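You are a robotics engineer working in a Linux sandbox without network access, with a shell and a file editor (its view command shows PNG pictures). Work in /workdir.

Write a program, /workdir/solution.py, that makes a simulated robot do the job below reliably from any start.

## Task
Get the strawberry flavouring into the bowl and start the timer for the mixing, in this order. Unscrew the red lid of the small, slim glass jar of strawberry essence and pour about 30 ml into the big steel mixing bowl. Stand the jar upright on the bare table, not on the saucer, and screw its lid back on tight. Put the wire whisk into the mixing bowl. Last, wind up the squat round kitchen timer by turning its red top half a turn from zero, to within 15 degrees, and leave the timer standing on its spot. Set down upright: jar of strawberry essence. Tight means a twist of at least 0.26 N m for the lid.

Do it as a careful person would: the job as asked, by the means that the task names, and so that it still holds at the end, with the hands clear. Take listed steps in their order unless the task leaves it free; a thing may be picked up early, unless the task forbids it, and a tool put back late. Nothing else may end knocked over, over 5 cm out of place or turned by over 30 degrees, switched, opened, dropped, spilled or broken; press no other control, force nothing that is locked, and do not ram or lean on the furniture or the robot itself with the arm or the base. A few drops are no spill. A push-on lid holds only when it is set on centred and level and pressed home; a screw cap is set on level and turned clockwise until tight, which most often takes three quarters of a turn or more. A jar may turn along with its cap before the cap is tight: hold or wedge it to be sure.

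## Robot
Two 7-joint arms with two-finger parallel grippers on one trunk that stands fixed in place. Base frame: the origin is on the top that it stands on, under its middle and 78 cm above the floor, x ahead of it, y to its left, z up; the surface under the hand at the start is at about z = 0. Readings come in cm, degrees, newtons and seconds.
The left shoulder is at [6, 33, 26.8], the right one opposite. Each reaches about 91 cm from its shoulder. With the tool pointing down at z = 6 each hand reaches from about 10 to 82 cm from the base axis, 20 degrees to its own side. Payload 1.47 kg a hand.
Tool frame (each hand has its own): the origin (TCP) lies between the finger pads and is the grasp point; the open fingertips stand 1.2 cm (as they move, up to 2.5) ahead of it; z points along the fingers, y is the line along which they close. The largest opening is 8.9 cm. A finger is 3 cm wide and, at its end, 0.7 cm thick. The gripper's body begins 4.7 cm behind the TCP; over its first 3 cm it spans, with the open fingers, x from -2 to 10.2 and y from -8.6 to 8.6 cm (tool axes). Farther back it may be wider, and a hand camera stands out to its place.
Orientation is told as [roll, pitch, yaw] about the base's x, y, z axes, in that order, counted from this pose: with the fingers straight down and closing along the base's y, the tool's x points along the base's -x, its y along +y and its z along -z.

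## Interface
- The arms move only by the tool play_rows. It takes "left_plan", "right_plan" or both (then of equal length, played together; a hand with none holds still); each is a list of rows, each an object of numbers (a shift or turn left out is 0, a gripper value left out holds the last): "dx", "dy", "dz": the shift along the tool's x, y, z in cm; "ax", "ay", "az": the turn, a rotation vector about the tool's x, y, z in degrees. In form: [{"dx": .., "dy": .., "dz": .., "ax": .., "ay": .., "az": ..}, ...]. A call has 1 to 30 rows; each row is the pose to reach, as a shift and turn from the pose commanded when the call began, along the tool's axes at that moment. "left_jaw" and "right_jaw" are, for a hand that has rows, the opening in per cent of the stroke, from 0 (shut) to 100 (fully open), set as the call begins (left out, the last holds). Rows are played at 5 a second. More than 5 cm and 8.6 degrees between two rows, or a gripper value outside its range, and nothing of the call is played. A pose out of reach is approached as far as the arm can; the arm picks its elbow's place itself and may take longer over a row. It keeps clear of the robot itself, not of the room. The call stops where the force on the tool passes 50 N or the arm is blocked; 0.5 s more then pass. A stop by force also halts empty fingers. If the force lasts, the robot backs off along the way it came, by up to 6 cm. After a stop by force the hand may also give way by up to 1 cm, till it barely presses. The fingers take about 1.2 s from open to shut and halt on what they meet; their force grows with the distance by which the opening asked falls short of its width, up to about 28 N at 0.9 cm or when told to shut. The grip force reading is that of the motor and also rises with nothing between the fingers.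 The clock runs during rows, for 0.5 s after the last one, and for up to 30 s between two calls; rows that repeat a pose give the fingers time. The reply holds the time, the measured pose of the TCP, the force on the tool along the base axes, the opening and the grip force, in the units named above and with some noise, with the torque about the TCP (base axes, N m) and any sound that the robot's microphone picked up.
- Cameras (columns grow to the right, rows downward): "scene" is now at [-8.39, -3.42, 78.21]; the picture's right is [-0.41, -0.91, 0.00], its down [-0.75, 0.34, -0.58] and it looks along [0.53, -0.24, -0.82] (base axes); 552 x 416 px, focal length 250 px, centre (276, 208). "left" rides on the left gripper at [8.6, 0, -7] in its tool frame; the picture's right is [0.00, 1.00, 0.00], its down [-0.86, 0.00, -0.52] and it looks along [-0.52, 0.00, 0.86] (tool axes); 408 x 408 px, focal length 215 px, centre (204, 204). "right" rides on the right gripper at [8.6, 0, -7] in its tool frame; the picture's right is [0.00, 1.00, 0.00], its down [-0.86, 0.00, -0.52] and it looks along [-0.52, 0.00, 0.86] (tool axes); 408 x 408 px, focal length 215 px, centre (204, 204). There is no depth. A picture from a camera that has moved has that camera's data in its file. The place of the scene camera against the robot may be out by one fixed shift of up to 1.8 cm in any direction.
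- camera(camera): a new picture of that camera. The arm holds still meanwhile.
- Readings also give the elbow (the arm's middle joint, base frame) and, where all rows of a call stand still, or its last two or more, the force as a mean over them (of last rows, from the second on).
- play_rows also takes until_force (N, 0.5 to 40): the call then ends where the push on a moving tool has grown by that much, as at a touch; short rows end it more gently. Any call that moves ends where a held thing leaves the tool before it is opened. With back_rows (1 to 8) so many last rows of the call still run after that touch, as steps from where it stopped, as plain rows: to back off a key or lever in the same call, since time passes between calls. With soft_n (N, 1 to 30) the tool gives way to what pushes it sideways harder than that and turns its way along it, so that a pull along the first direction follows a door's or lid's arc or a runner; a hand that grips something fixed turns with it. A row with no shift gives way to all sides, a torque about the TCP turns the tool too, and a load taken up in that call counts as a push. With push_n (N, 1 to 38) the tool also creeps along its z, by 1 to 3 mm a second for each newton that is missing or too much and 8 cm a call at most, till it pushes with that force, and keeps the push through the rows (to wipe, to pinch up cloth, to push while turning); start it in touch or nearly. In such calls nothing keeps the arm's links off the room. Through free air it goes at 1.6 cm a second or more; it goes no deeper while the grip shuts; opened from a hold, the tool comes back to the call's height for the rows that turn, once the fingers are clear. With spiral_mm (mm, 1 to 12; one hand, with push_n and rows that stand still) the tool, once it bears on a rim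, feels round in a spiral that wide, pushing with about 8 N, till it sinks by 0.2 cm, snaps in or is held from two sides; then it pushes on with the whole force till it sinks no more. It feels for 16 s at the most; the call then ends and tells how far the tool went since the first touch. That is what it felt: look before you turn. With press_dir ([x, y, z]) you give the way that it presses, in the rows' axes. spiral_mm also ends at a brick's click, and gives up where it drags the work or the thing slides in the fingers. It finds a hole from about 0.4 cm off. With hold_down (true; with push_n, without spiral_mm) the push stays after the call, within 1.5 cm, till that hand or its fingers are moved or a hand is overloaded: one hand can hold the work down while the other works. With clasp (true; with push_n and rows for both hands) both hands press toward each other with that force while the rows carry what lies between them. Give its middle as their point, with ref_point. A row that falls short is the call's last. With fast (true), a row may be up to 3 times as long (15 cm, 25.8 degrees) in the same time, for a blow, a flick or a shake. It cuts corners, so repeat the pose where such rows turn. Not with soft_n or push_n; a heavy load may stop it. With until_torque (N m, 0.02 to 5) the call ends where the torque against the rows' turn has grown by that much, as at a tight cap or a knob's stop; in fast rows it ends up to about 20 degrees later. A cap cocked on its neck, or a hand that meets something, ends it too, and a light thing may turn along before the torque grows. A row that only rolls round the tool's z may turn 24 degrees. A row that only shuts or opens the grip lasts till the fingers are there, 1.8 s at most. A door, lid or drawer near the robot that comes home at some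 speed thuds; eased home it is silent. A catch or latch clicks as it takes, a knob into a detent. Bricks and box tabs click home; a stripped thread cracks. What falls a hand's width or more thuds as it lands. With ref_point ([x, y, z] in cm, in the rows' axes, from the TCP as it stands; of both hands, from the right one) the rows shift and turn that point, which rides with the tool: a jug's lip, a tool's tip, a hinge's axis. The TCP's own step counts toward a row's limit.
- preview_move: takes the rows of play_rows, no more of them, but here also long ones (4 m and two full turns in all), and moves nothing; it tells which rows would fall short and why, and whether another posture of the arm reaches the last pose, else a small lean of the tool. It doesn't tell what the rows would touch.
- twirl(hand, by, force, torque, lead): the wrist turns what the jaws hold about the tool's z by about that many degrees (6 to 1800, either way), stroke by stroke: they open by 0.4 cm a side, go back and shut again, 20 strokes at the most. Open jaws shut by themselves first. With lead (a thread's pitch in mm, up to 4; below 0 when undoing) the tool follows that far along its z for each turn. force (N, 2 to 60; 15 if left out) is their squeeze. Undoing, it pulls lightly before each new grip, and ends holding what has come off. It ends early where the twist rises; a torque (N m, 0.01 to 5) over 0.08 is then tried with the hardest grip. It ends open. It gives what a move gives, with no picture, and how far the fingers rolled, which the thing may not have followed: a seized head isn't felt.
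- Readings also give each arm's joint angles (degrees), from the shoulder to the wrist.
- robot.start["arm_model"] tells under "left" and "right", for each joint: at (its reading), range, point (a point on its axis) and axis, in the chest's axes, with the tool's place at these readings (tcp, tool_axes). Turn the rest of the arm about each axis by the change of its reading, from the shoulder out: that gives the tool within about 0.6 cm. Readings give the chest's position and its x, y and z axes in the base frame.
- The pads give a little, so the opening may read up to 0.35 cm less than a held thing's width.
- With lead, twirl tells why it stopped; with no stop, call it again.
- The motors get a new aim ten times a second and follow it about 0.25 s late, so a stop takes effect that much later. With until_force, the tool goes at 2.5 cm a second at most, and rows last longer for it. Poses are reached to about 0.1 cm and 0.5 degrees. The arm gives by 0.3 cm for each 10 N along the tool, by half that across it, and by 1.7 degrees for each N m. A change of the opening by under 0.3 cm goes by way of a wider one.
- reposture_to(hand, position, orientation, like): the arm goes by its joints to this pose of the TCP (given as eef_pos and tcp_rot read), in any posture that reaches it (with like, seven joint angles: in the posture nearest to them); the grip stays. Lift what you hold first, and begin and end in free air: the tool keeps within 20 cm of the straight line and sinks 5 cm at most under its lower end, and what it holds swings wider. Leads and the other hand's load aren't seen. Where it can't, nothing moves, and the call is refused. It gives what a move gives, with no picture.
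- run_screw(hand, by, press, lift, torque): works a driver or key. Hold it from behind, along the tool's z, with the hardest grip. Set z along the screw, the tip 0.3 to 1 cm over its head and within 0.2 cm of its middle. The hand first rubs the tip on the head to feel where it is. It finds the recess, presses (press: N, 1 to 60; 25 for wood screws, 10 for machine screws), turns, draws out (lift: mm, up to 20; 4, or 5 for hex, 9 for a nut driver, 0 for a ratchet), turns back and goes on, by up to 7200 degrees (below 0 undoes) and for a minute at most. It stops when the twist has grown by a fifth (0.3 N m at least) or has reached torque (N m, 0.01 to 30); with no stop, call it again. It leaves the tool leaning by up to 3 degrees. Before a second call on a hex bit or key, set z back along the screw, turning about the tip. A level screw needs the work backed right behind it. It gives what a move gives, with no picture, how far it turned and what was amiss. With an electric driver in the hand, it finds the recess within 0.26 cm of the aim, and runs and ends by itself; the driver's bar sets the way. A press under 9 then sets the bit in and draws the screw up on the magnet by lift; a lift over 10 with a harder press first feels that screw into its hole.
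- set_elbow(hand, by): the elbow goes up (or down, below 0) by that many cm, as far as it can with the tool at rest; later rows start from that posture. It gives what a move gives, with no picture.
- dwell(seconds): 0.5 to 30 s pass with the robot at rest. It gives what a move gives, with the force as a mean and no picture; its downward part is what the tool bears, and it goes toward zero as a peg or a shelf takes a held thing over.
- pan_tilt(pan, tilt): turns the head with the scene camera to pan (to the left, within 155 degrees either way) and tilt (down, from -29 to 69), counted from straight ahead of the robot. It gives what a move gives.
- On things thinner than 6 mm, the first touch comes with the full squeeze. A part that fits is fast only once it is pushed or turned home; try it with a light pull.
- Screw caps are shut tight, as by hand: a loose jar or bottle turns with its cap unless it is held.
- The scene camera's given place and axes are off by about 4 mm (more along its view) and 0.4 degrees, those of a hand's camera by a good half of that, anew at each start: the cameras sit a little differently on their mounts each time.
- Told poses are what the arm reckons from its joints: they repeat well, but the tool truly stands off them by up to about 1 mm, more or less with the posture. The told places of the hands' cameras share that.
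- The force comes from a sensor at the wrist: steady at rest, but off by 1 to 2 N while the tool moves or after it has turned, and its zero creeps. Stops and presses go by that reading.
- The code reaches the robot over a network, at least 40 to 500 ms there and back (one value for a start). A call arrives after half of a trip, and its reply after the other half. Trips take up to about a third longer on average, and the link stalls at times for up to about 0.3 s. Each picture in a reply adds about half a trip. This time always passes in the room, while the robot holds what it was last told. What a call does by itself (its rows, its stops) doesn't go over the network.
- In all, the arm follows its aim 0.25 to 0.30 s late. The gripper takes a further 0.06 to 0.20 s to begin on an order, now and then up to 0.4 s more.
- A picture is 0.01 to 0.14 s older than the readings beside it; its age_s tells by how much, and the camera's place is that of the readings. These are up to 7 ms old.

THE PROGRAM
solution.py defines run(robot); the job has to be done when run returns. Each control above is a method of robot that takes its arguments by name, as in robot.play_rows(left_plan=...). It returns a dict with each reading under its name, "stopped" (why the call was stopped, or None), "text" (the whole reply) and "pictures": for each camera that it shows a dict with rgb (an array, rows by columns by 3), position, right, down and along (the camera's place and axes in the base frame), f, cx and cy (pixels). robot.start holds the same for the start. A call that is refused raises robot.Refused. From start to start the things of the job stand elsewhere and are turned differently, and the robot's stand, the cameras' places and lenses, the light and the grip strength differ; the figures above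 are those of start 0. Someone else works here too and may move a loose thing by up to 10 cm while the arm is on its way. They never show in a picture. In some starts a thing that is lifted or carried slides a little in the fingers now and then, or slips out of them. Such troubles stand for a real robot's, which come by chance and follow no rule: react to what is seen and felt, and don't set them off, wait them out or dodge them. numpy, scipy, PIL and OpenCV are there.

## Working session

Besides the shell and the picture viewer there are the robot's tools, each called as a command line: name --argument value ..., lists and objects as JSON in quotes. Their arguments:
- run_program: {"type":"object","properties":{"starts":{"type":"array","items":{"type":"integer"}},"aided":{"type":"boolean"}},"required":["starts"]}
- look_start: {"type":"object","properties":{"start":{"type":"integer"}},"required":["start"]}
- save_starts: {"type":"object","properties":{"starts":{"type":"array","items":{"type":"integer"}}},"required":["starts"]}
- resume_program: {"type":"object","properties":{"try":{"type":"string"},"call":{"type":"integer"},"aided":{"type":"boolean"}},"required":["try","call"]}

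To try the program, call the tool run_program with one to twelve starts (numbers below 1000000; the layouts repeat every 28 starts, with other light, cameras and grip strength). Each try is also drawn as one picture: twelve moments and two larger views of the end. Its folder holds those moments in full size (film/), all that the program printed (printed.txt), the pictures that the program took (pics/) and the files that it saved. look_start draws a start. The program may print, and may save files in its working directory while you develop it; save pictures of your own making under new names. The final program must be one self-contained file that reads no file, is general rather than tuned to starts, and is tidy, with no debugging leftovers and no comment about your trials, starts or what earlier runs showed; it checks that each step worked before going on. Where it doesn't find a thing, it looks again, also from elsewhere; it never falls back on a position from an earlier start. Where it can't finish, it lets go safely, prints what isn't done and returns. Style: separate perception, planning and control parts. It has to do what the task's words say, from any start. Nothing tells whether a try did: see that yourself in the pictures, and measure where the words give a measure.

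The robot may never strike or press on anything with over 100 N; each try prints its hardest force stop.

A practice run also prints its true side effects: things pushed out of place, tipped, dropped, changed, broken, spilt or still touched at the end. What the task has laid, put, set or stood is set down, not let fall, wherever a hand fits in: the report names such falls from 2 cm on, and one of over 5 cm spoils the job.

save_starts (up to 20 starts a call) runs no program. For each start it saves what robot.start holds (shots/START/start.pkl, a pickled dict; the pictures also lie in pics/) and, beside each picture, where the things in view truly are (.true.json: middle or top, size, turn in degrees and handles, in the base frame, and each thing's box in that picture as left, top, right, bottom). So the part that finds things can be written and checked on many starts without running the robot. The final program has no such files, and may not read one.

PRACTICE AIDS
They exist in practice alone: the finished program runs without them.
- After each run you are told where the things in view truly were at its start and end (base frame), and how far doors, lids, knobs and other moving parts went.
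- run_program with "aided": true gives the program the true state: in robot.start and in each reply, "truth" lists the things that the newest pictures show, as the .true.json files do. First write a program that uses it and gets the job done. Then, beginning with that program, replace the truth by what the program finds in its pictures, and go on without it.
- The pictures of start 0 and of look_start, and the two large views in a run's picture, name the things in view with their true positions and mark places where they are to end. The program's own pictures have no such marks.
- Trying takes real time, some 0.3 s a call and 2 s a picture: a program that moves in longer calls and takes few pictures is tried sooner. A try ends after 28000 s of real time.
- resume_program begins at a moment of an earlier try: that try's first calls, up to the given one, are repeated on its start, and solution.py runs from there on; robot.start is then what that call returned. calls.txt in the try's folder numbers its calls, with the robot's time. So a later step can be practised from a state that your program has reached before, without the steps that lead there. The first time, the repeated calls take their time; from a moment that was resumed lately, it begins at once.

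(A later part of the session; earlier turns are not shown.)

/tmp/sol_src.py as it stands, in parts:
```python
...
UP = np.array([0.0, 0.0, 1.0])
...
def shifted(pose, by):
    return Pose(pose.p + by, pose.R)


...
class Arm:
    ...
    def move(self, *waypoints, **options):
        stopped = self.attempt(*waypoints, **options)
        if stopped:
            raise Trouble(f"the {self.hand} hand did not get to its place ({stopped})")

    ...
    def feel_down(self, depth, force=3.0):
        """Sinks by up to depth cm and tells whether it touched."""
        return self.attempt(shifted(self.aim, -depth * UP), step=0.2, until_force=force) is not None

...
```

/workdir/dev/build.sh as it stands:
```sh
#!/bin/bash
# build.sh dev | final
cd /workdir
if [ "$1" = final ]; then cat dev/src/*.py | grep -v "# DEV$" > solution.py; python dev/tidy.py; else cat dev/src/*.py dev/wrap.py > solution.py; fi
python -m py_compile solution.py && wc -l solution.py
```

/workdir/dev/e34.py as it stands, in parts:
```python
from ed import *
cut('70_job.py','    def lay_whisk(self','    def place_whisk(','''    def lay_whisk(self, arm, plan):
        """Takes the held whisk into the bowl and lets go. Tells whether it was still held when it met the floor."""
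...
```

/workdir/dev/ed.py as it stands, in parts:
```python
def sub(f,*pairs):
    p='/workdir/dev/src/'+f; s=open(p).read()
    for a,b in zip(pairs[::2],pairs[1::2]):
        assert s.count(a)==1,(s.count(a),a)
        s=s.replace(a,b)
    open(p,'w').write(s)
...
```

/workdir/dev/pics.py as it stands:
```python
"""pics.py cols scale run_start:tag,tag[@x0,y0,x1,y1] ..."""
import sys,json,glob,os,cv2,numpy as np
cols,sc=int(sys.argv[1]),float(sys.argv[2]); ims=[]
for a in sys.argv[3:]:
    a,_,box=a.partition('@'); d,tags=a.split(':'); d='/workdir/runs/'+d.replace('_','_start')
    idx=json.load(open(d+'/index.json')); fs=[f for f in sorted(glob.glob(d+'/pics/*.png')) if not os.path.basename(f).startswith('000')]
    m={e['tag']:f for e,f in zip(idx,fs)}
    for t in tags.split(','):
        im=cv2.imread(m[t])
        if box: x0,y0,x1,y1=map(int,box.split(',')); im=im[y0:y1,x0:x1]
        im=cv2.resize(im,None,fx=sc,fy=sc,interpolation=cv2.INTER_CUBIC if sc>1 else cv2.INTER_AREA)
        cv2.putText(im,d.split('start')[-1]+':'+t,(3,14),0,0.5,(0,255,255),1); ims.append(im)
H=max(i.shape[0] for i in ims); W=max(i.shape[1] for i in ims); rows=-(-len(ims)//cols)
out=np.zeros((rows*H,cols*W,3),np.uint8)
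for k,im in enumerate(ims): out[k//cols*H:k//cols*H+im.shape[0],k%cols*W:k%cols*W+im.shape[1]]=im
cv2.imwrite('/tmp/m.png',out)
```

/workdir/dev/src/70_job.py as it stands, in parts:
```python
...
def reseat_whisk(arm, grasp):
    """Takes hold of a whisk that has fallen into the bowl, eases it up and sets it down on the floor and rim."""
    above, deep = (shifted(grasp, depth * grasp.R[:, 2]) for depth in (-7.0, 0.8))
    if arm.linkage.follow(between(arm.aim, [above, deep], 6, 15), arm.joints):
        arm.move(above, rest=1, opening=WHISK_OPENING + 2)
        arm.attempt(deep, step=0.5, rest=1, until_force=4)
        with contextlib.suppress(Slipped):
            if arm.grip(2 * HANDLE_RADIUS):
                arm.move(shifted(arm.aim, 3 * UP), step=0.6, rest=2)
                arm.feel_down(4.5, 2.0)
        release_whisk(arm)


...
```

```bash
cd /workdir; for s in 3 5 7 12 16; do echo == $s; grep -A40 DROP runs/031_start$s/log.txt | grep -v '^    T [lsdtjb]' | sed -n 5,19p | cut -c1-135 | sed 's/ q\[.*//; s/ M\[.*//'; done; grep '\. whisk \[' runs/031_start24/log.txt; rm -f /tmp/m.png; python dev/pics.py 4 0.9 031_24:30,40,47,53 031_20:30,40,47,53 || grep ' pic ' runs/031_start24/log.txt | tr '\n' ' '
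```

```text
== 3
29 59.7 play {'right_jaw': 100.0} R [49.34,-15.61,27.95] [0.3,43.1,169.7] w8.88 g0.2 F[0.61,-0.04,0.04]
30 pic right
  . in bowl [ 48.98 -18.7   15.35] 0 0.39
31 62.4 play {'right_jaw': 59.68} R [48.41,-18.71,24.57] [0.0,5.7,179.9] w5.28 g0.0 F[0.6,0.0,0.5]
32 66.6 play {'until_force': 4} R [49.18,-18.75,16.8] [0.1,5.7,179.9] w5.28 g0.0 F[-0.3,-0.5,0.1]
33 68.3 play {'right_jaw': 0.0} R [49.19,-18.74,16.81] [0.1,5.7,179.9] w2.04 g27.7 F[0.0,-0.33,-0.04]
    T whisk [57.7, -19.6, 9.5] 4.0 96
34 70.5 play  R [49.18,-18.74,19.79] [0.1,5.6,179.9] w2.04 g27.8 F[0.11,-0.32,-1.48]
    T whisk [57.7, -19.6, 12.4] 4.0 96
35 74.7 play {'until_force': 2.0} R [49.2,-18.74,16.82] [0.1,5.7,179.9] w2.04 g28.0 F[-0.4,0.6,0.3]
    STOP stopped in row 17 (right hand): the force on the tool changed by as much as was asked; the commanded pose now lies on the row'
    T whisk [57.7, -19.6, 9.5] 4.0 96
36 76.2 play {'right_jaw': 40.54} R [49.2,-18.74,16.81] [0.1,5.7,179.9] w3.56 g0.1 F[-0.43,0.22,0.52]
    T whisk [57.7, -19.5, 9.5] 4.0 95
37 78.4 play  R [48.48,-18.73,23.77] [0.0,5.7,179.9] w3.56 g0.0 F[-0.7,-0.1,0.1]
== 5
30 pic right
  . in bowl [ 46.24 -14.93  14.59] 354 0.41
31 71.0 play {'right_jaw': 59.68} R [47.61,-15.09,23.98] [-0.1,-12.5,173.9] w5.28 g0.2 F[-0.1,-0.5,0.4]
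32 75.4 play {'until_force': 4} R [45.87,-14.94,16.38] [-0.1,-12.5,173.9] w5.28 g0.0 F[-0.1,-0.1,0.2]
33 77.5 play {'right_jaw': 0.0} R [45.89,-14.94,16.39] [-0.2,-12.4,173.9] w2.04 g27.6 F[0.06,0.1,0.23]
    T whisk [53.6, -16.1, 9.7] -3.0 56
34 79.8 play  R [45.88,-14.97,19.39] [-0.2,-12.5,173.9] w2.04 g27.9 F[-0.07,-0.14,-0.65]
    T whisk [53.6, -16.1, 12.7] -3.0 56
35 84.3 play {'until_force': 2.0} R [45.9,-14.94,16.35] [-0.1,-12.4,173.9] w2.04 g27.7 F[-0.3,0.3,1.0]
    STOP stopped in row 18 (right hand): the force on the tool changed by as much as was asked; the commanded pose now lies on the row'
    T whisk [53.7, -16.1, 9.7] -3.0 56
36 86.0 play {'right_jaw': 40.54} R [45.9,-14.94,16.34] [-0.1,-12.4,173.9] w3.63 g0.0 F[-0.2,0.23,0.26]
    T whisk [53.7, -16.0, 9.7] -3.0 55
37 88.6 play  R [47.36,-15.08,23.19] [-0.1,-12.4,173.9] w3.63 g0.0 F[-0.1,0.3,-0.1]
38 91.8 play {'right_jaw': 100.0} R [49.4,-25.4,28.03] [0.3,24.9,-137.7] w8.88 g0.1 F[-0.32,0.8,0.0]
== 7
29 56.4 play {'right_jaw': 100.0} R [52.13,-27.33,27.9] [-0.1,24.9,-173.0] w8.84 g0.1 F[0.14,-0.25,-0.08]
30 pic right
  . in bowl [ 50.51 -24.55  15.68] 354 0.33
31 58.9 play {'right_jaw': 59.68} R [53.59,-24.83,23.85] [-0.1,-12.3,174.0] w5.36 g0.2 F[-0.1,0.2,-0.3]
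32 62.9 play {'until_force': 4} R [51.9,-24.64,16.18] [-0.1,-12.3,174.0] w5.36 g0.1 F[-0.1,0.0,-0.1]
33 64.5 play {'right_jaw': 0.0} R [51.91,-24.59,16.22] [-0.1,-12.3,174.0] w2.04 g27.9 F[0.02,-0.16,-0.3]
    T whisk [59.9, -24.7, 9.5] -11.0 67
34 66.6 play  R [51.89,-24.59,19.26] [-0.1,-12.4,174.0] w2.04 g27.7 F[-0.11,-0.08,-0.97]
    T whisk [59.9, -24.8, 12.5] -11.0 67
35 70.8 play {'until_force': 2.0} R [51.98,-24.58,16.17] [-0.1,-12.1,174.0] w2.04 g28.4 F[0.1,-0.1,0.7]
    STOP stopped in row 18 (right hand): the force on the tool changed by as much as was asked; the commanded pose now lies on the row'
    T whisk [60.0, -24.8, 9.5] -11.0 67
36 72.0 play {'right_jaw': 40.54} R [51.98,-24.58,16.16] [-0.1,-12.1,174.0] w3.64 g0.2 F[-0.13,0.03,0.23]
37 74.0 play  R [53.38,-24.8,22.96] [-0.1,-12.1,174.0] w3.64 g0.1 F[-0.2,-0.1,-0.2]
38 76.3 play {'right_jaw': 100.0} R [52.01,-27.37,27.98] [-0.2,24.7,-172.8] w8.84 g0.1 F[0.11,-0.02,0.28]
== 12
30 pic right
  . in bowl [ 39.68 -25.17  15.68] 12 0.32
31 63.0 play {'right_jaw': 59.68} R [43.92,-24.24,23.08] [0.0,-22.3,-168.0] w5.28 g0.1 F[-0.9,0.3,-0.2]
32 67.1 play {'until_force': 4} R [41.05,-24.83,15.91] [0.0,-22.2,-168.0] w5.28 g0.1 F[0.2,0.0,0.4]
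33 68.9 play {'right_jaw': 0.0} R [41.04,-24.83,15.92] [-0.1,-22.2,-167.9] w2.04 g28.5 F[0.03,0.08,0.2]
    T whisk [48.9, -22.9, 9.8] 11.0 39
34 71.0 play  R [40.99,-24.87,18.9] [0.0,-22.3,-167.9] w2.04 g27.6 F[0.24,0.31,-0.75]
    T whisk [48.9, -23.0, 12.7] 11.0 39
35 75.3 play {'until_force': 2.0} R [41.05,-24.85,15.96] [-0.1,-22.2,-167.9] w2.04 g27.7 F[0.1,-0.2,0.7]
    STOP stopped in row 18 (right hand): the force on the tool changed by as much as was asked; the commanded pose now lies on the row'
    T whisk [48.9, -23.0, 9.8] 11.0 39
36 76.7 play {'right_jaw': 40.54} R [41.05,-24.85,15.95] [-0.1,-22.2,-167.9] w3.56 g0.0 F[-0.2,-0.38,0.43]
37 78.8 play  R [43.62,-24.3,22.41] [0.0,-22.2,-167.9] w3.56 g0.0 F[0.2,0.0,0.7]
38 81.2 play {'right_jaw': 100.0} R [41.36,-24.69,28.03] [0.0,14.9,-166.8] w8.88 g0.1 F[0.53,-0.18,0.27]
39 pic right
== 16
30 pic right
  . in bowl [ 41.49 -26.01  15.35] 30 0.32
31 59.9 play {'right_jaw': 59.68} R [44.82,-24.01,23.06] [-0.3,-22.5,-150.1] w5.28 g0.2 F[0.2,-0.3,0.2]
32 64.0 play {'until_force': 4} R [42.22,-25.51,15.88] [-0.3,-22.4,-149.8] w5.28 g0.0 F[0.3,0.2,-0.4]
33 65.7 play {'right_jaw': 0.0} R [42.23,-25.51,15.89] [-0.3,-22.4,-149.8] w2.04 g27.5 F[0.04,0.0,-0.08]
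    T whisk [49.6, -21.3, 9.8] 30.0 39
34 67.7 play  R [42.26,-25.57,18.94] [-0.3,-22.5,-149.8] w2.04 g28.5 F[0.01,0.0,-0.85]
    T whisk [49.6, -21.4, 12.8] 30.0 40
35 71.9 play {'until_force': 2.0} R [42.23,-25.51,15.91] [-0.3,-22.5,-149.8] w2.01 g27.7 F[-0.1,0.3,-0.5]
    STOP stopped in row 18 (right hand): the force on the tool changed by as much as was asked; the commanded pose now lies on the row'
    T whisk [49.5, -21.3, 9.8] 30.0 40
36 73.1 play {'right_jaw': 40.54} R [42.24,-25.51,15.9] [-0.3,-22.5,-149.8] w3.63 g0.2 F[-0.09,0.14,0.03]
    T whisk [49.5, -21.1, 9.7] 29.0 38
37 75.2 play  R [44.53,-24.18,22.31] [-0.3,-22.5,-149.8] w3.63 g0.0 F[-0.1,-0.1,-0.2]
38 77.4 play {'right_jaw': 100.0} R [43.92,-27.28,27.96] [0.1,14.8,-138.4] w8.88 g0.0 F[-0.18,-0.16,-0.14]
  . whisk [43.5 11.9  1.4] 0 1.50
  . whisk [64.15  0.84  1.4 ] 192 0.83
  . whisk [64.67  0.78  1.4 ] 200 0.87
  . whisk [64.67  0.78  1.4 ] 200 0.82
5 pic left 6 pic right 7 pic scene 12 pic left 13 pic right 17 pic right 19 pic right 30 pic right 32 pic right 38 pic left 39 pic right 40 pic scene 45 pic left 46 pic right 51 pic left 52 pic right 57 pic left 58 pic right 66 pic left 67 pic right Traceback (most recent call last):
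  File "/workdir/dev/pics.py", line 9, in <module>
    im=cv2.imread(m[t])
                  ~^^^
KeyError: '47'
```

```bash
cd /workdir; rm -f /tmp/m.png; python dev/pics.py 4 0.9 031_24:30,39,46,52,58 031_20:30,39,58
```

```text
(no output)
```

View /tmp/m.png

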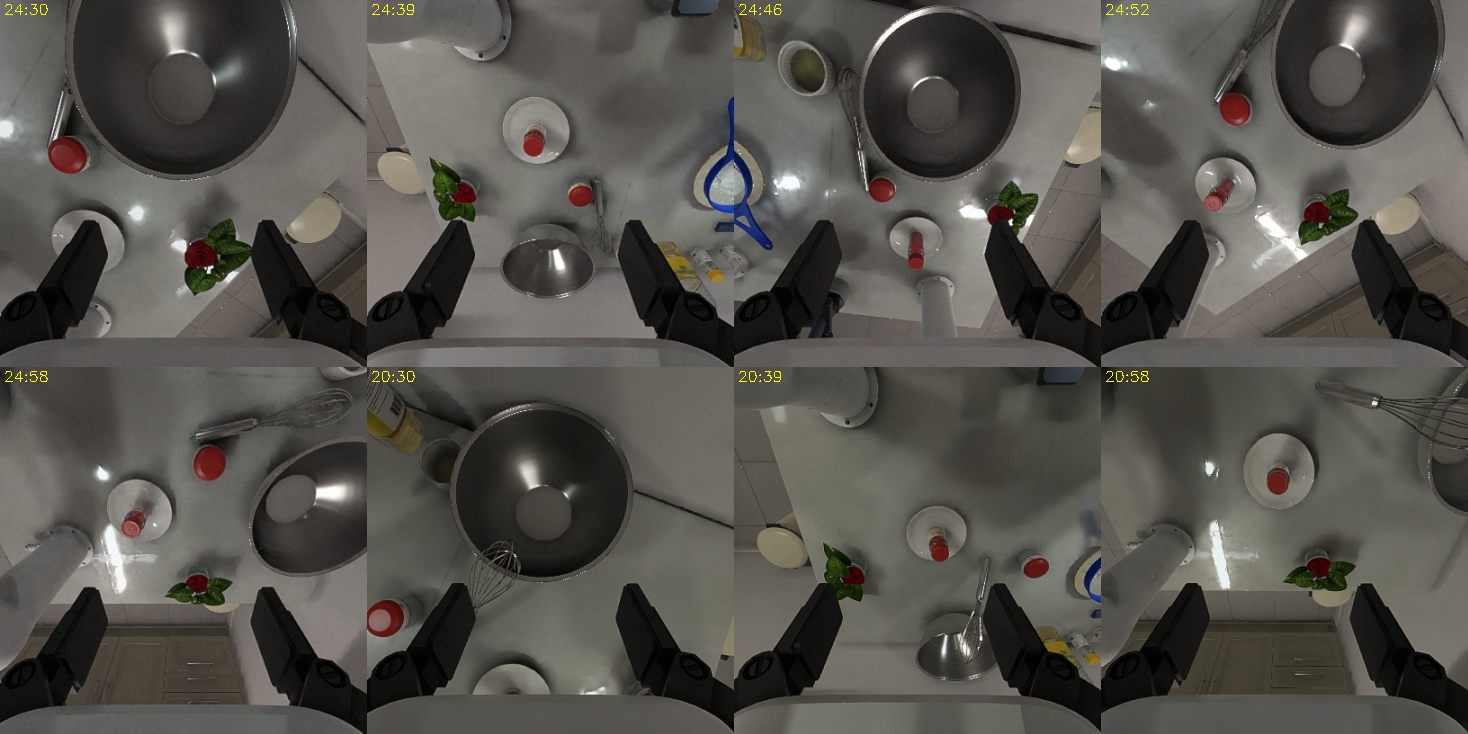

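```bash
cd /workdir/dev; python - <<'E'
from ed import *
sub('70_job.py','''                arm.move(shifted(arm.aim, 3 * UP), step=0.6, rest=2)
                arm.feel_down(4.5, 2.0)
''','''                arm.move(shifted(arm.aim, 6 * UP), step=0.8, rest=2)
                arm.feel_down(7.5, 2.0)
''','eases it up and sets it down on the floor and rim','lifts it clear and sets it down on floor and rim')
E
./build.sh dev; cp -r src src_032
```

```text
1905 solution.py
```

run_program --starts '[164,169,170,171,172,173,174,175,176,177,178,179]'

```text
start 164: the program ran to its end; ended at 451 s after 218 calls; force stops 0; side effects: none; picture: runs/032_start164/film.png
truly, at the start (base frame, cm): jar of strawberry essence middle [26.1, -23.0, 5.6], turned -90.0 degrees; steel mixing bowl middle [61.2, -20.6, 6.3], turned -90.0 degrees; work table top [32.0, 20.0, 0.0], turned -90.0 degrees; whisk middle [51.1, 12.2, 2.7], turned 0.0 degrees; dial middle [41.2, -12.2, 4.8], turned to 0.0 degrees (shut 0.0, open 355.0); lid middle [26.1, -23.0, 10.1], turned -90.0 degrees; lid middle [66.6, 18.0, 26.8], turned -90.0 degrees; rose middle [39.8, -41.2, 4.0], turned -90.0 degrees; leafy cutting middle [39.9, -44.3, 4.3], turned -90.0 degrees; small glass middle [40.0, -42.0, 2.3], turned -90.0 degrees; saucer middle [26.1, -23.0, 1.0], turned -90.0 degrees; kitchen timer middle [41.2, -12.2, 1.7], turned 159.0 degrees; sunflower oil bottle middle [66.6, 18.0, 13.7], turned -90.0 degrees; sieve middle [32.8, 25.6, 2.7], turned -146.0 degrees; glass plate middle [37.4, 27.4, 1.1], turned -90.0 degrees; dish of oil middle [63.1, 5.0, 2.3], turned -90.0 degrees
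truly, at the end (base frame, cm): jar of strawberry essence middle [23.1, -5.5, 5.0], turned -89.0 degrees; steel mixing bowl middle [61.2, -20.6, 6.3], turned -90.0 degrees; work table top [32.0, 20.0, 0.0], turned -90.0 degrees; whisk middle [57.0, -23.9, 9.8], turned 36.0 degrees; dial middle [41.2, -12.1, 4.8], turned to 179.8 degrees (shut 0.0, open 355.0); lid middle [23.1, -5.5, 9.5], turned -147.0 degrees; kitchen timer middle [41.2, -12.1, 1.7], turned 158.0 degrees; lid middle [66.6, 18.0, 26.8], turned -90.0 degrees; sieve middle [32.8, 25.6, 2.7], turned -146.0 degrees; lid middle [65.1, 38.0, 9.5], turned -85.0 degrees; glass plate middle [37.4, 27.4, 1.1], turned -90.0 degrees; saucer middle [26.1, -23.0, 1.0], turned -90.0 degrees; spoon middle [36.1, 51.5, 0.9], turned 6.0 degrees; lid middle [67.6, 30.0, 9.5], turned -100.0 degrees; pastry brush middle [56.1, 42.0, 0.6], turned -90.0 degrees; rose middle [39.8, -41.2, 4.0], turned -90.0 degrees
truly, parts that move: dial turns from 0 (shut) to 355 (open) degrees: 0 at the start, 0 to 180.3 on the way, 179.8 at the end

start 169: the program ran to its end; ended at 473 s after 220 calls; force stops 0; side effects: none; picture: runs/032_start169/film.png
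truly, at the start (base frame, cm): jar of strawberry essence middle [30.5, -18.0, 5.6], turned -90.0 degrees; steel mixing bowl middle [54.5, -10.0, 6.3], turned -90.0 degrees; work table top [37.0, 25.0, 0.0], turned -90.0 degrees; whisk middle [55.5, 17.2, 2.7], turned 0.0 degrees; dial middle [13.2, -15.4, 4.8], turned to 0.0 degrees (shut 0.0, open 355.0); lid middle [30.5, -18.0, 10.1], turned -90.0 degrees; saucer middle [30.5, -18.0, 1.0], turned -90.0 degrees; rose middle [44.8, -36.2, 4.0], turned -90.0 degrees; lid middle [71.0, 23.0, 26.8], turned -90.0 degrees
truly, at the end (base frame, cm): jar of strawberry essence middle [23.0, -4.0, 5.0], turned -90.0 degrees; steel mixing bowl middle [54.5, -10.0, 6.3], turned -90.0 degrees; work table top [37.0, 25.0, 0.0], turned -90.0 degrees; whisk middle [49.4, -10.2, 9.9], turned 0.0 degrees; dial middle [13.2, -15.4, 4.8], turned to 176.5 degrees (shut 0.0, open 355.0); lid middle [23.0, -4.0, 9.5], turned -147.0 degrees; rose middle [44.8, -36.2, 4.0], turned -90.0 degrees; leafy cutting middle [44.9, -39.3, 4.3], turned -90.0 degrees; kitchen timer middle [13.2, -15.4, 1.7], turned -53.0 degrees; saucer middle [30.5, -18.0, 1.0], turned -90.0 degrees
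truly, parts that move: dial turns from 0 (shut) to 355 (open) degrees: 0 at the start, 0 to 177.3 on the way, 176.5 at the end

start 170: the program ran to its end; ended at 422 s after 202 calls; force stops 0; side effects: none; picture: runs/032_start170/film.png
truly, at the start (base frame, cm): jar of strawberry essence middle [32.7, -23.0, 5.6], turned -90.0 degrees; steel mixing bowl middle [56.7, -15.0, 6.3], turned -90.0 degrees; work table top [32.0, 20.0, 0.0], turned -90.0 degrees; whisk middle [57.6, 12.2, 2.7], turned 0.0 degrees; dial middle [29.1, -8.0, 4.8], turned to 0.0 degrees (shut 0.0, open 355.0); lid middle [32.7, -23.0, 10.1], turned -90.0 degrees; kitchen timer middle [29.1, -8.0, 1.7], turned 120.0 degrees
truly, at the end (base frame, cm): jar of strawberry essence middle [13.9, -1.0, 5.0], turned -86.0 degrees; steel mixing bowl middle [56.7, -15.0, 6.3], turned -90.0 degrees; work table top [32.0, 20.0, 0.0], turned -90.0 degrees; whisk middle [51.7, -16.5, 9.9], turned 19.0 degrees; dial middle [29.1, -8.0, 4.8], turned to 181.1 degrees (shut 0.0, open 355.0); lid middle [13.9, -1.0, 9.5], turned -146.0 degrees; kitchen timer middle [29.1, -8.0, 1.7], turned 119.0 degrees; sieve middle [39.3, 25.6, 2.7], turned -146.0 degrees; saucer middle [32.7, -23.0, 1.0], turned -90.0 degrees; glass plate middle [43.9, 27.4, 1.1], turned -90.0 degrees; lid middle [73.2, 18.0, 26.8], turned -90.0 degrees; spoon middle [42.7, 51.5, 0.9], turned 6.0 degrees; lid middle [71.7, 38.0, 9.5], turned -85.0 degrees; egg middle [25.2, 58.6, 3.1], turned -87.0 degrees; teaspoon middle [45.7, 58.5, 0.7], turned -6.0 degrees; pastry brush middle [62.7, 42.0, 0.6], turned -90.0 degrees
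truly, parts that move: dial turns from 0 (shut) to 355 (open) degrees: 0 at the start, 0 to 181.7 on the way, 181.1 at the end

start 171: the program ran to its end; ended at 492 s after 218 calls; force stops 0; side effects: none; picture: runs/032_start171/film.png
truly, at the start (base frame, cm): jar of strawberry essence middle [33.3, -18.0, 5.6], turned -90.0 degrees; steel mixing bowl middle [63.1, -18.3, 6.3], turned 1.0 degrees; work table top [32.0, 25.0, 0.0], turned -90.0 degrees; whisk middle [58.3, 17.2, 2.7], turned 0.0 degrees; dial middle [18.1, -3.9, 4.8], turned to 0.0 degrees (shut 0.0, open 355.0); lid middle [33.3, -18.0, 10.1], turned -90.0 degrees; rose middle [39.8, -36.2, 4.0], turned -90.0 degrees; saucer middle [33.3, -18.0, 1.0], turned -90.0 degrees; leafy cutting middle [39.9, -39.3, 4.3], turned -90.0 degrees; small glass middle [40.0, -37.0, 2.3], turned -90.0 degrees; kitchen timer middle [18.1, -3.9, 1.7], turned -179.0 degrees; lid middle [73.8, 23.0, 26.8], turned -90.0 degrees
truly, at the end (base frame, cm): jar of strawberry essence middle [32.0, -2.5, 5.0], turned -89.0 degrees; steel mixing bowl middle [63.1, -18.3, 6.3], turned 1.0 degrees; whisk middle [57.9, -17.6, 9.9], turned -12.0 degrees; dial middle [18.4, -4.0, 4.8], turned to 178.4 degrees (shut 0.0, open 355.0); lid middle [32.0, -2.5, 9.5], turned -138.0 degrees; rose middle [39.8, -36.2, 4.0], turned -90.0 degrees; leafy cutting middle [39.9, -39.3, 4.3], turned -90.0 degrees; kitchen timer middle [18.4, -4.0, 1.7], turned 177.0 degrees; small glass middle [40.0, -37.0, 2.3], turned -90.0 degrees; saucer middle [33.3, -18.0, 1.0], turned -90.0 degrees
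truly, parts that move: dial turns from 0 (shut) to 355 (open) degrees: 0 at the start, 0 to 180.4 on the way, 178.4 at the end

start 172: the program ran to its end; ended at 446 s after 227 calls; force stops 0; side effects: none; picture: runs/032_start172/film.png
truly, at the start (base frame, cm): jar of strawberry essence middle [35.0, -26.6, 5.6], turned -90.0 degrees; steel mixing bowl middle [64.3, -19.0, 6.3], turned -4.0 degrees; work table top [37.0, 20.0, 0.0], turned -90.0 degrees; whisk middle [60.0, 8.6, 2.7], turned 0.0 degrees; dial middle [13.7, -4.1, 4.8], turned to 0.0 degrees (shut 0.0, open 355.0); lid middle [35.0, -26.6, 10.1], turned -90.0 degrees; lid middle [75.5, 14.4, 26.8], turned -90.0 degrees
truly, at the end (base frame, cm): jar of strawberry essence middle [26.1, -10.1, 5.0], turned -89.0 degrees; steel mixing bowl middle [64.3, -19.0, 6.3], turned -4.0 degrees; whisk middle [59.0, -19.8, 9.8], turned 14.0 degrees; dial middle [13.6, -4.2, 4.8], turned to 180.9 degrees (shut 0.0, open 355.0); lid middle [26.1, -10.1, 9.5], turned -98.0 degrees; kitchen timer middle [13.6, -4.2, 1.7], turned 177.0 degrees; rose middle [44.8, -41.2, 4.0], turned -90.0 degrees; leafy cutting middle [44.9, -44.3, 4.3], turned -90.0 degrees; small glass middle [45.0, -42.0, 2.3], turned -90.0 degrees; saucer middle [35.0, -26.6, 1.0], turned -90.0 degrees
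truly, parts that move: dial turns from 0 (shut) to 355 (open) degrees: 0 at the start, 0 to 181.4 on the way, 180.9 at the end

start 173: the program ran to its end; ended at 448 s after 227 calls; force stops 0; side effects: none; picture: runs/032_start173/film.png
truly, at the start (base frame, cm): jar of strawberry essence middle [35.0, -24.3, 5.6], turned -90.0 degrees; steel mixing bowl middle [59.0, -16.3, 6.3], turned -90.0 degrees; work table top [37.0, 25.0, 0.0], turned -90.0 degrees; whisk middle [60.0, 11.0, 2.7], turned 0.0 degrees; dial middle [41.0, -8.6, 4.8], turned to 0.0 degrees (shut 0.0, open 355.0); lid middle [35.0, -24.3, 10.1], turned -90.0 degrees; kitchen timer middle [41.0, -8.6, 1.7], turned -172.0 degrees; rose middle [44.8, -36.2, 4.0], turned -90.0 degrees; saucer middle [35.0, -24.3, 1.0], turned -90.0 degrees; leafy cutting middle [44.9, -39.3, 4.3], turned -90.0 degrees; sieve middle [41.6, 24.3, 2.7], turned -146.0 degrees; small glass middle [45.0, -37.0, 2.3], turned -90.0 degrees; glass plate middle [46.2, 26.1, 1.1], turned -90.0 degrees
truly, at the end (base frame, cm): jar of strawberry essence middle [23.0, -2.5, 5.0], turned -89.0 degrees; steel mixing bowl middle [59.0, -16.3, 6.3], turned -90.0 degrees; work table top [37.0, 25.0, 0.0], turned -90.0 degrees; whisk middle [55.6, -20.6, 9.8], turned 42.0 degrees; dial middle [40.9, -8.6, 4.8], turned to 179.3 degrees (shut 0.0, open 355.0); lid middle [23.0, -2.5, 9.5], turned -111.0 degrees; kitchen timer middle [40.9, -8.6, 1.7], turned -173.0 degrees; sieve middle [41.6, 24.3, 2.7], turned -146.0 degrees; saucer middle [35.0, -24.3, 1.0], turned -90.0 degrees; glass plate middle [46.2, 26.1, 1.1], turned -90.0 degrees; rose middle [44.8, -36.2, 4.0], turned -90.0 degrees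; spoon middle [45.0, 50.2, 0.9], turned 6.0 degrees; leafy cutting middle [44.9, -39.3, 4.3], turned -90.0 degrees; egg middle [27.5, 57.3, 3.1], turned -87.0 degrees; lid middle [75.5, 16.7, 26.8], turned -90.0 degrees; measuring cup middle [26.9, 62.4, 2.9], turned 106.0 degrees
truly, parts that move: dial turns from 0 (shut) to 355 (open) degrees: 0 at the start, 0 to 180.4 on the way, 179.3 at the end

start 174: the program ran to its end; ended at 424 s after 215 calls; force stops 0; side effects: none; picture: runs/032_start174/film.png
truly, at the start (base frame, cm): jar of strawberry essence middle [35.0, -21.7, 5.6], turned -90.0 degrees; steel mixing bowl middle [69.4, -16.3, 6.3], turned 77.0 degrees; work table top [37.0, 25.0, 0.0], turned -90.0 degrees; whisk middle [60.0, 13.6, 2.7], turned 0.0 degrees; dial middle [18.8, -9.3, 4.8], turned to 0.0 degrees (shut 0.0, open 355.0); lid middle [35.0, -21.7, 10.1], turned -90.0 degrees; rose middle [44.8, -36.2, 4.0], turned -90.0 degrees; leafy cutting middle [44.9, -39.3, 4.3], turned -90.0 degrees; saucer middle [35.0, -21.7, 1.0], turned -90.0 degrees; small glass middle [45.0, -37.0, 2.3], turned -90.0 degrees; lid middle [75.5, 19.3, 26.8], turned -90.0 degrees; sieve middle [41.6, 26.9, 2.7], turned -146.0 degrees; glass plate middle [46.2, 28.7, 1.1], turned -90.0 degrees; kitchen timer middle [18.8, -9.3, 1.7], turned -58.0 degrees
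truly, at the end (base frame, cm): jar of strawberry essence middle [32.0, -2.5, 5.0], turned -90.0 degrees; steel mixing bowl middle [69.4, -16.3, 6.3], turned 77.0 degrees; work table top [37.0, 25.0, 0.0], turned -90.0 degrees; whisk middle [64.2, -17.4, 9.8], turned 15.0 degrees; dial middle [18.8, -9.3, 4.8], turned to 179.7 degrees (shut 0.0, open 355.0); lid middle [32.0, -2.5, 9.5], turned -148.0 degrees; rose middle [44.8, -36.2, 4.0], turned -90.0 degrees; leafy cutting middle [44.9, -39.3, 4.3], turned -90.0 degrees; kitchen timer middle [18.8, -9.3, 1.7], turned -61.0 degrees; small glass middle [45.0, -37.0, 2.3], turned -90.0 degrees; saucer middle [35.0, -21.7, 1.0], turned -90.0 degrees
truly, parts that move: dial turns from 0 (shut) to 355 (open) degrees: 0 at the start, 0 to 182.2 on the way, 179.7 at the end

start 175: the program ran to its end; ended at 454 s after 220 calls; force stops 0; side effects: none; picture: runs/032_start175/film.png
truly, at the start (base frame, cm): jar of strawberry essence middle [30.0, -27.0, 5.6], turned -90.0 degrees; steel mixing bowl middle [65.5, -25.3, 6.3], turned -91.0 degrees; work table top [32.0, 20.0, 0.0], turned -90.0 degrees; whisk middle [55.0, 8.2, 2.7], turned 0.0 degrees; dial middle [9.6, -7.4, 4.8], turned to 0.0 degrees (shut 0.0, open 355.0); lid middle [30.0, -27.0, 10.1], turned -90.0 degrees; lid middle [70.5, 14.0, 26.8], turned -90.0 degrees; rose middle [39.8, -41.2, 4.0], turned -90.0 degrees; saucer middle [30.0, -27.0, 1.0], turned -90.0 degrees; leafy cutting middle [39.9, -44.3, 4.3], turned -90.0 degrees
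truly, at the end (base frame, cm): jar of strawberry essence middle [27.6, -8.4, 5.0], turned -89.0 degrees; steel mixing bowl middle [65.5, -25.3, 6.3], turned -91.0 degrees; whisk middle [60.2, -26.2, 9.8], turned 6.0 degrees; dial middle [9.6, -7.4, 4.8], turned to 180.7 degrees (shut 0.0, open 355.0); lid middle [27.6, -8.4, 9.5], turned -147.0 degrees; rose middle [39.8, -41.2, 4.0], turned -90.0 degrees; kitchen timer middle [9.6, -7.4, 1.7], turned -132.0 degrees; leafy cutting middle [39.9, -44.3, 4.3], turned -90.0 degrees; small glass middle [40.0, -42.0, 2.3], turned -90.0 degrees; saucer middle [30.0, -27.0, 1.0], turned -90.0 degrees
truly, parts that move: dial turns from 0 (shut) to 355 (open) degrees: 0 at the start, 0 to 181.3 on the way, 180.7 at the end

start 176: the program ran to its end; ended at 407 s after 217 calls; force stops 0; side effects: none; picture: runs/032_start176/film.png
truly, at the start (base frame, cm): jar of strawberry essence middle [28.5, -23.0, 5.6], turned -90.0 degrees; steel mixing bowl middle [57.2, -18.1, 6.3], turned 88.0 degrees; work table top [27.0, 20.0, 0.0], turned -90.0 degrees; whisk middle [53.4, 12.2, 2.7], turned 0.0 degrees; dial middle [27.4, 1.6, 4.8], turned to 0.0 degrees (shut 0.0, open 355.0); lid middle [69.0, 18.0, 26.8], turned -90.0 degrees; lid middle [28.5, -23.0, 10.1], turned -90.0 degrees; kitchen timer middle [27.4, 1.6, 1.7], turned -114.0 degrees; sieve middle [35.1, 25.6, 2.7], turned -146.0 degrees; sunflower oil bottle middle [69.0, 18.0, 13.7], turned -90.0 degrees; rose middle [34.8, -41.2, 4.0], turned -90.0 degrees; glass plate middle [39.7, 27.4, 1.1], turned -90.0 degrees; leafy cutting middle [34.9, -44.3, 4.3], turned -90.0 degrees; saucer middle [28.5, -23.0, 1.0], turned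 -90.0 degrees
truly, at the end (base frame, cm): jar of strawberry essence middle [35.0, -9.8, 5.0], turned -91.0 degrees; steel mixing bowl middle [57.3, -18.2, 6.3], turned 87.0 degrees; work table top [27.0, 20.0, 0.0], turned -90.0 degrees; whisk middle [52.0, -17.1, 9.8], turned -9.0 degrees; dial middle [27.2, 1.4, 4.8], turned to 175.1 degrees (shut 0.0, open 355.0); lid middle [35.0, -9.8, 9.5], turned -74.0 degrees; kitchen timer middle [27.2, 1.4, 1.7], turned -122.0 degrees; rose middle [34.8, -41.2, 4.0], turned -90.0 degrees; leafy cutting middle [34.9, -44.3, 4.3], turned -90.0 degrees; small glass middle [35.0, -42.0, 2.3], turned -90.0 degrees; saucer middle [28.5, -23.0, 1.0], turned -90.0 degrees; sieve middle [35.1, 25.6, 2.7], turned -146.0 degrees; glass plate middle [39.7, 27.4, 1.1], turned -90.0 degrees
truly, parts that move: dial turns from 0 (shut) to 355 (open) degrees: 0 at the start, 0 to 175.6 on the way, 175.1 at the end

start 177: the program ran to its end; ended at 452 s after 238 calls; force stops 0; side effects: none; picture: runs/032_start177/film.png
truly, at the start (base frame, cm): jar of strawberry essence middle [27.6, -23.0, 5.6], turned -90.0 degrees; steel mixing bowl middle [53.5, -18.5, 6.3], turned -176.0 degrees; work table top [27.0, 20.0, 0.0], turned -90.0 degrees; whisk middle [52.6, 12.2, 2.7], turned 0.0 degrees; dial middle [10.1, -17.2, 4.8], turned to 0.0 degrees (shut 0.0, open 355.0); lid middle [68.1, 18.0, 26.8], turned -90.0 degrees; lid middle [27.6, -23.0, 10.1], turned -90.0 degrees; rose middle [34.8, -41.2, 4.0], turned -90.0 degrees; sunflower oil bottle middle [68.1, 18.0, 13.7], turned -90.0 degrees; leafy cutting middle [34.9, -44.3, 4.3], turned -90.0 degrees; dish of oil middle [64.6, 5.0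, 2.3], turned -90.0 degrees; small glass middle [35.0, -42.0, 2.3], turned -90.0 degrees; saucer middle [27.6, -23.0, 1.0], turned -90.0 degrees; sieve middle [34.3, 25.6, 2.7], turned -146.0 degrees; glass plate middle [38.9, 27.4, 1.1], turned -90.0 degrees
truly, at the end (base frame, cm): jar of strawberry essence middle [23.1, -6.9, 5.0], turned -90.0 degrees; steel mixing bowl middle [53.5, -18.5, 6.3], turned -176.0 degrees; work table top [27.0, 20.0, 0.0], turned -90.0 degrees; whisk middle [48.2, -17.7, 9.8], turned -8.0 degrees; dial middle [10.2, -17.2, 4.8], turned to 177.2 degrees (shut 0.0, open 355.0); lid middle [23.1, -6.9, 9.5], turned -149.0 degrees; kitchen timer middle [10.2, -17.2, 1.7], turned 6.0 degrees; rose middle [34.8, -41.2, 4.0], turned -90.0 degrees; leafy cutting middle [34.9, -44.3, 4.3], turned -90.0 degrees; small glass middle [35.0, -42.0, 2.3], turned -90.0 degrees; saucer middle [27.6, -23.0, 1.0], turned -90.0 degrees
truly, parts that move: dial turns from 0 (shut) to 355 (open) degrees: 0 at the start, 0 to 177.7 on the way, 177.2 at the end

start 178: the program ran to its end; ended at 437 s after 213 calls; force stops 0; side effects: none; picture: runs/032_start178/film.png
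truly, at the start (base frame, cm): jar of strawberry essence middle [35.0, -22.5, 5.6], turned -90.0 degrees; steel mixing bowl middle [59.0, -14.5, 6.3], turned -90.0 degrees; work table top [37.0, 25.0, 0.0], turned -90.0 degrees; whisk middle [60.0, 12.7, 2.7], turned 0.0 degrees; dial middle [35.6, -2.8, 4.8], turned to 0.0 degrees (shut 0.0, open 355.0); lid middle [35.0, -22.5, 10.1], turned -90.0 degrees; rose middle [44.8, -36.2, 4.0], turned -90.0 degrees; saucer middle [35.0, -22.5, 1.0], turned -90.0 degrees; lid middle [75.5, 18.5, 26.8], turned -90.0 degrees; leafy cutting middle [44.9, -39.3, 4.3], turned -90.0 degrees
truly, at the end (base frame, cm): jar of strawberry essence middle [14.0, 5.1, 5.0], turned -92.0 degrees; steel mixing bowl middle [59.0, -14.5, 6.3], turned -90.0 degrees; work table top [37.0, 25.0, 0.0], turned -90.0 degrees; whisk middle [54.1, -16.6, 9.8], turned 18.0 degrees; dial middle [35.7, -2.8, 4.8], turned to 181.2 degrees (shut 0.0, open 355.0); kitchen timer middle [35.7, -2.8, 1.7], turned 11.0 degrees; lid middle [14.0, 5.1, 9.5], turned -141.0 degrees; sieve middle [41.6, 26.0, 2.7], turned -146.0 degrees; glass plate middle [46.2, 27.8, 1.1], turned -90.0 degrees; saucer middle [35.0, -22.5, 1.0], turned -90.0 degrees; spoon middle [45.0, 52.0, 0.9], turned 6.0 degrees; lid middle [75.5, 18.5, 26.8], turned -90.0 degrees; egg middle [27.5, 59.1, 3.1], turned -87.0 degrees; lid middle [74.0, 38.5, 9.5], turned -85.0 degrees; measuring cup middle [26.9, 64.2, 2.9], turned 106.0 degrees; teaspoon middle [48.0, 59.0, 0.7], turned -6.0 degrees
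truly, parts that move: dial turns from 0 (shut) to 355 (open) degrees: 0 at the start, 0 to 181.9 on the way, 181.2 at the end

start 179: the program ran to its end; ended at 422 s after 209 calls; force stops 0; side effects: none; picture: runs/032_start179/film.png
truly, at the start (base frame, cm): jar of strawberry essence middle [25.6, -23.0, 5.6], turned -90.0 degrees; steel mixing bowl middle [58.6, -21.4, 6.3], turned -76.0 degrees; work table top [32.0, 20.0, 0.0], turned -90.0 degrees; whisk middle [50.5, 12.2, 2.7], turned 0.0 degrees; dial middle [21.7, 0.7, 4.8], turned to 0.0 degrees (shut 0.0, open 355.0); lid middle [66.1, 18.0, 26.8], turned -90.0 degrees; lid middle [25.6, -23.0, 10.1], turned -90.0 degrees; kitchen timer middle [21.7, 0.7, 1.7], turned -111.0 degrees; sunflower oil bottle middle [66.1, 18.0, 13.7], turned -90.0 degrees; sieve middle [32.2, 25.6, 2.7], turned -146.0 degrees; dish of oil middle [62.6, 5.0, 2.3], turned -90.0 degrees; glass plate middle [36.8, 27.4, 1.1], turned -90.0 degrees; rose middle [39.8, -41.2, 4.0], turned -90.0 degrees; saucer middle [25.6, -23.0, 1.0], turned -90.0 degrees; leafy cutting middle [39.9, -44.3, 4.3], turned -90.0 degrees; small glass middle [40.0, -42.0, 2.3], turned -90.0 degrees
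truly, at the end (base frame, cm): jar of strawberry essence middle [35.1, -14.3, 5.0], turned -92.0 degrees; steel mixing bowl middle [58.6, -21.4, 6.3], turned -76.0 degrees; work table top [32.0, 20.0, 0.0], turned -90.0 degrees; whisk middle [53.4, -20.2, 9.8], turned -13.0 degrees; dial middle [21.6, 0.6, 4.8], turned to 181.9 degrees (shut 0.0, open 355.0); lid middle [35.1, -14.3, 9.5], turned -81.0 degrees; kitchen timer middle [21.6, 0.6, 1.7], turned -111.0 degrees; lid middle [66.1, 18.0, 26.8], turned -90.0 degrees; sieve middle [32.2, 25.6, 2.7], turned -146.0 degrees; lid middle [64.6, 38.0, 9.5], turned -85.0 degrees; glass plate middle [36.8, 27.4, 1.1], turned -90.0 degrees; lid middle [67.1, 30.0, 9.5], turned -100.0 degrees; spoon middle [35.6, 51.5, 0.9], turned 6.0 degrees; pastry brush middle [55.6, 42.0, 0.6], turned -90.0 degrees; saucer middle [25.6, -23.0, 1.0], turned -90.0 degrees; baking powder jar middle [64.6, 38.0, 5.0], turned -85.0 degrees
truly, parts that move: dial turns from 0 (shut) to 355 (open) degrees: 0 at the start, 0 to 182.4 on the way, 181.9 at the end
```

```bash
cd /workdir; ls dev dev/src; grep -c LOST runs/032_start*/log.txt; wc -l dev/src/*.py; cat dev/build.sh
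```

```text
dev:
base.py
build.sh
c1.py
c2.py
common.py
crop.py
drop_whisk.py
ds.py
e29.py
e30.py
e31.py
e32.py
e33.py
e34.py
ed.py
kin.py
last.sh
margins.py
mont.py
notes.sh
only_raise.py
only_whisk.py
pics.py
poured.py
raw.py
slides.py
src
src_023
src_025
src_026
src_027
src_028
src_032
t150.py
t152.py
t_164.py
t_dir.py
t_find.py
t_hull.py
t_inb.py
t_lat.py
t_lat2.py
t_lean.py
t_lv.py
t_lv2.py
t_lv3.py
t_ly.py
t_ly2.py
t_ly3.py
t_neck.py
t_on.py
t_on2.py
t_on3.py
t_pick.py
t_plan.py
t_red.py
t_red2.py
t_red3.py
t_tab.py
t_wh.py
t_wh2.py
t_wh3.py
t_wh4.py
tidy.py
v1.py
v2.py
wrap.py
x1.py
x2.py
x3.py
x4.py
x5.py
x6.py
x7.py

dev/src:
00_head.py
01_dev.py
05_things.py
10_geometry.py
20_body.py
30_view.py
40_table.py
50_plan.py
60_arm.py
70_job.py
runs/032_start164/log.txt:0
runs/032_start169/log.txt:0
runs/032_start170/log.txt:0
runs/032_start171/log.txt:0
runs/032_start172/log.txt:0
runs/032_start173/log.txt:0
runs/032_start174/log.txt:0
runs/032_start175/log.txt:0
runs/032_start176/log.txt:0
runs/032_start177/log.txt:0
runs/032_start178/log.txt:0
runs/032_start179/log.txt:0
   23 dev/src/00_head.py
    7 dev/src/01_dev.py
   16 dev/src/05_things.py
   97 dev/src/10_geometry.py
  139 dev/src/20_body.py
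  380 dev/src/30_view.py
  100 dev/src/40_table.py
  303 dev/src/50_plan.py
  192 dev/src/60_arm.py
  608 dev/src/70_job.py
 1865 total
#!/bin/bash
# build.sh dev | final
cd /workdir
if [ "$1" = final ]; then cat dev/src/*.py | grep -v "# DEV$" > solution.py; python dev/tidy.py; else cat dev/src/*.py dev/wrap.py > solution.py; fi
python -m py_compile solution.py && wc -l solution.py
```

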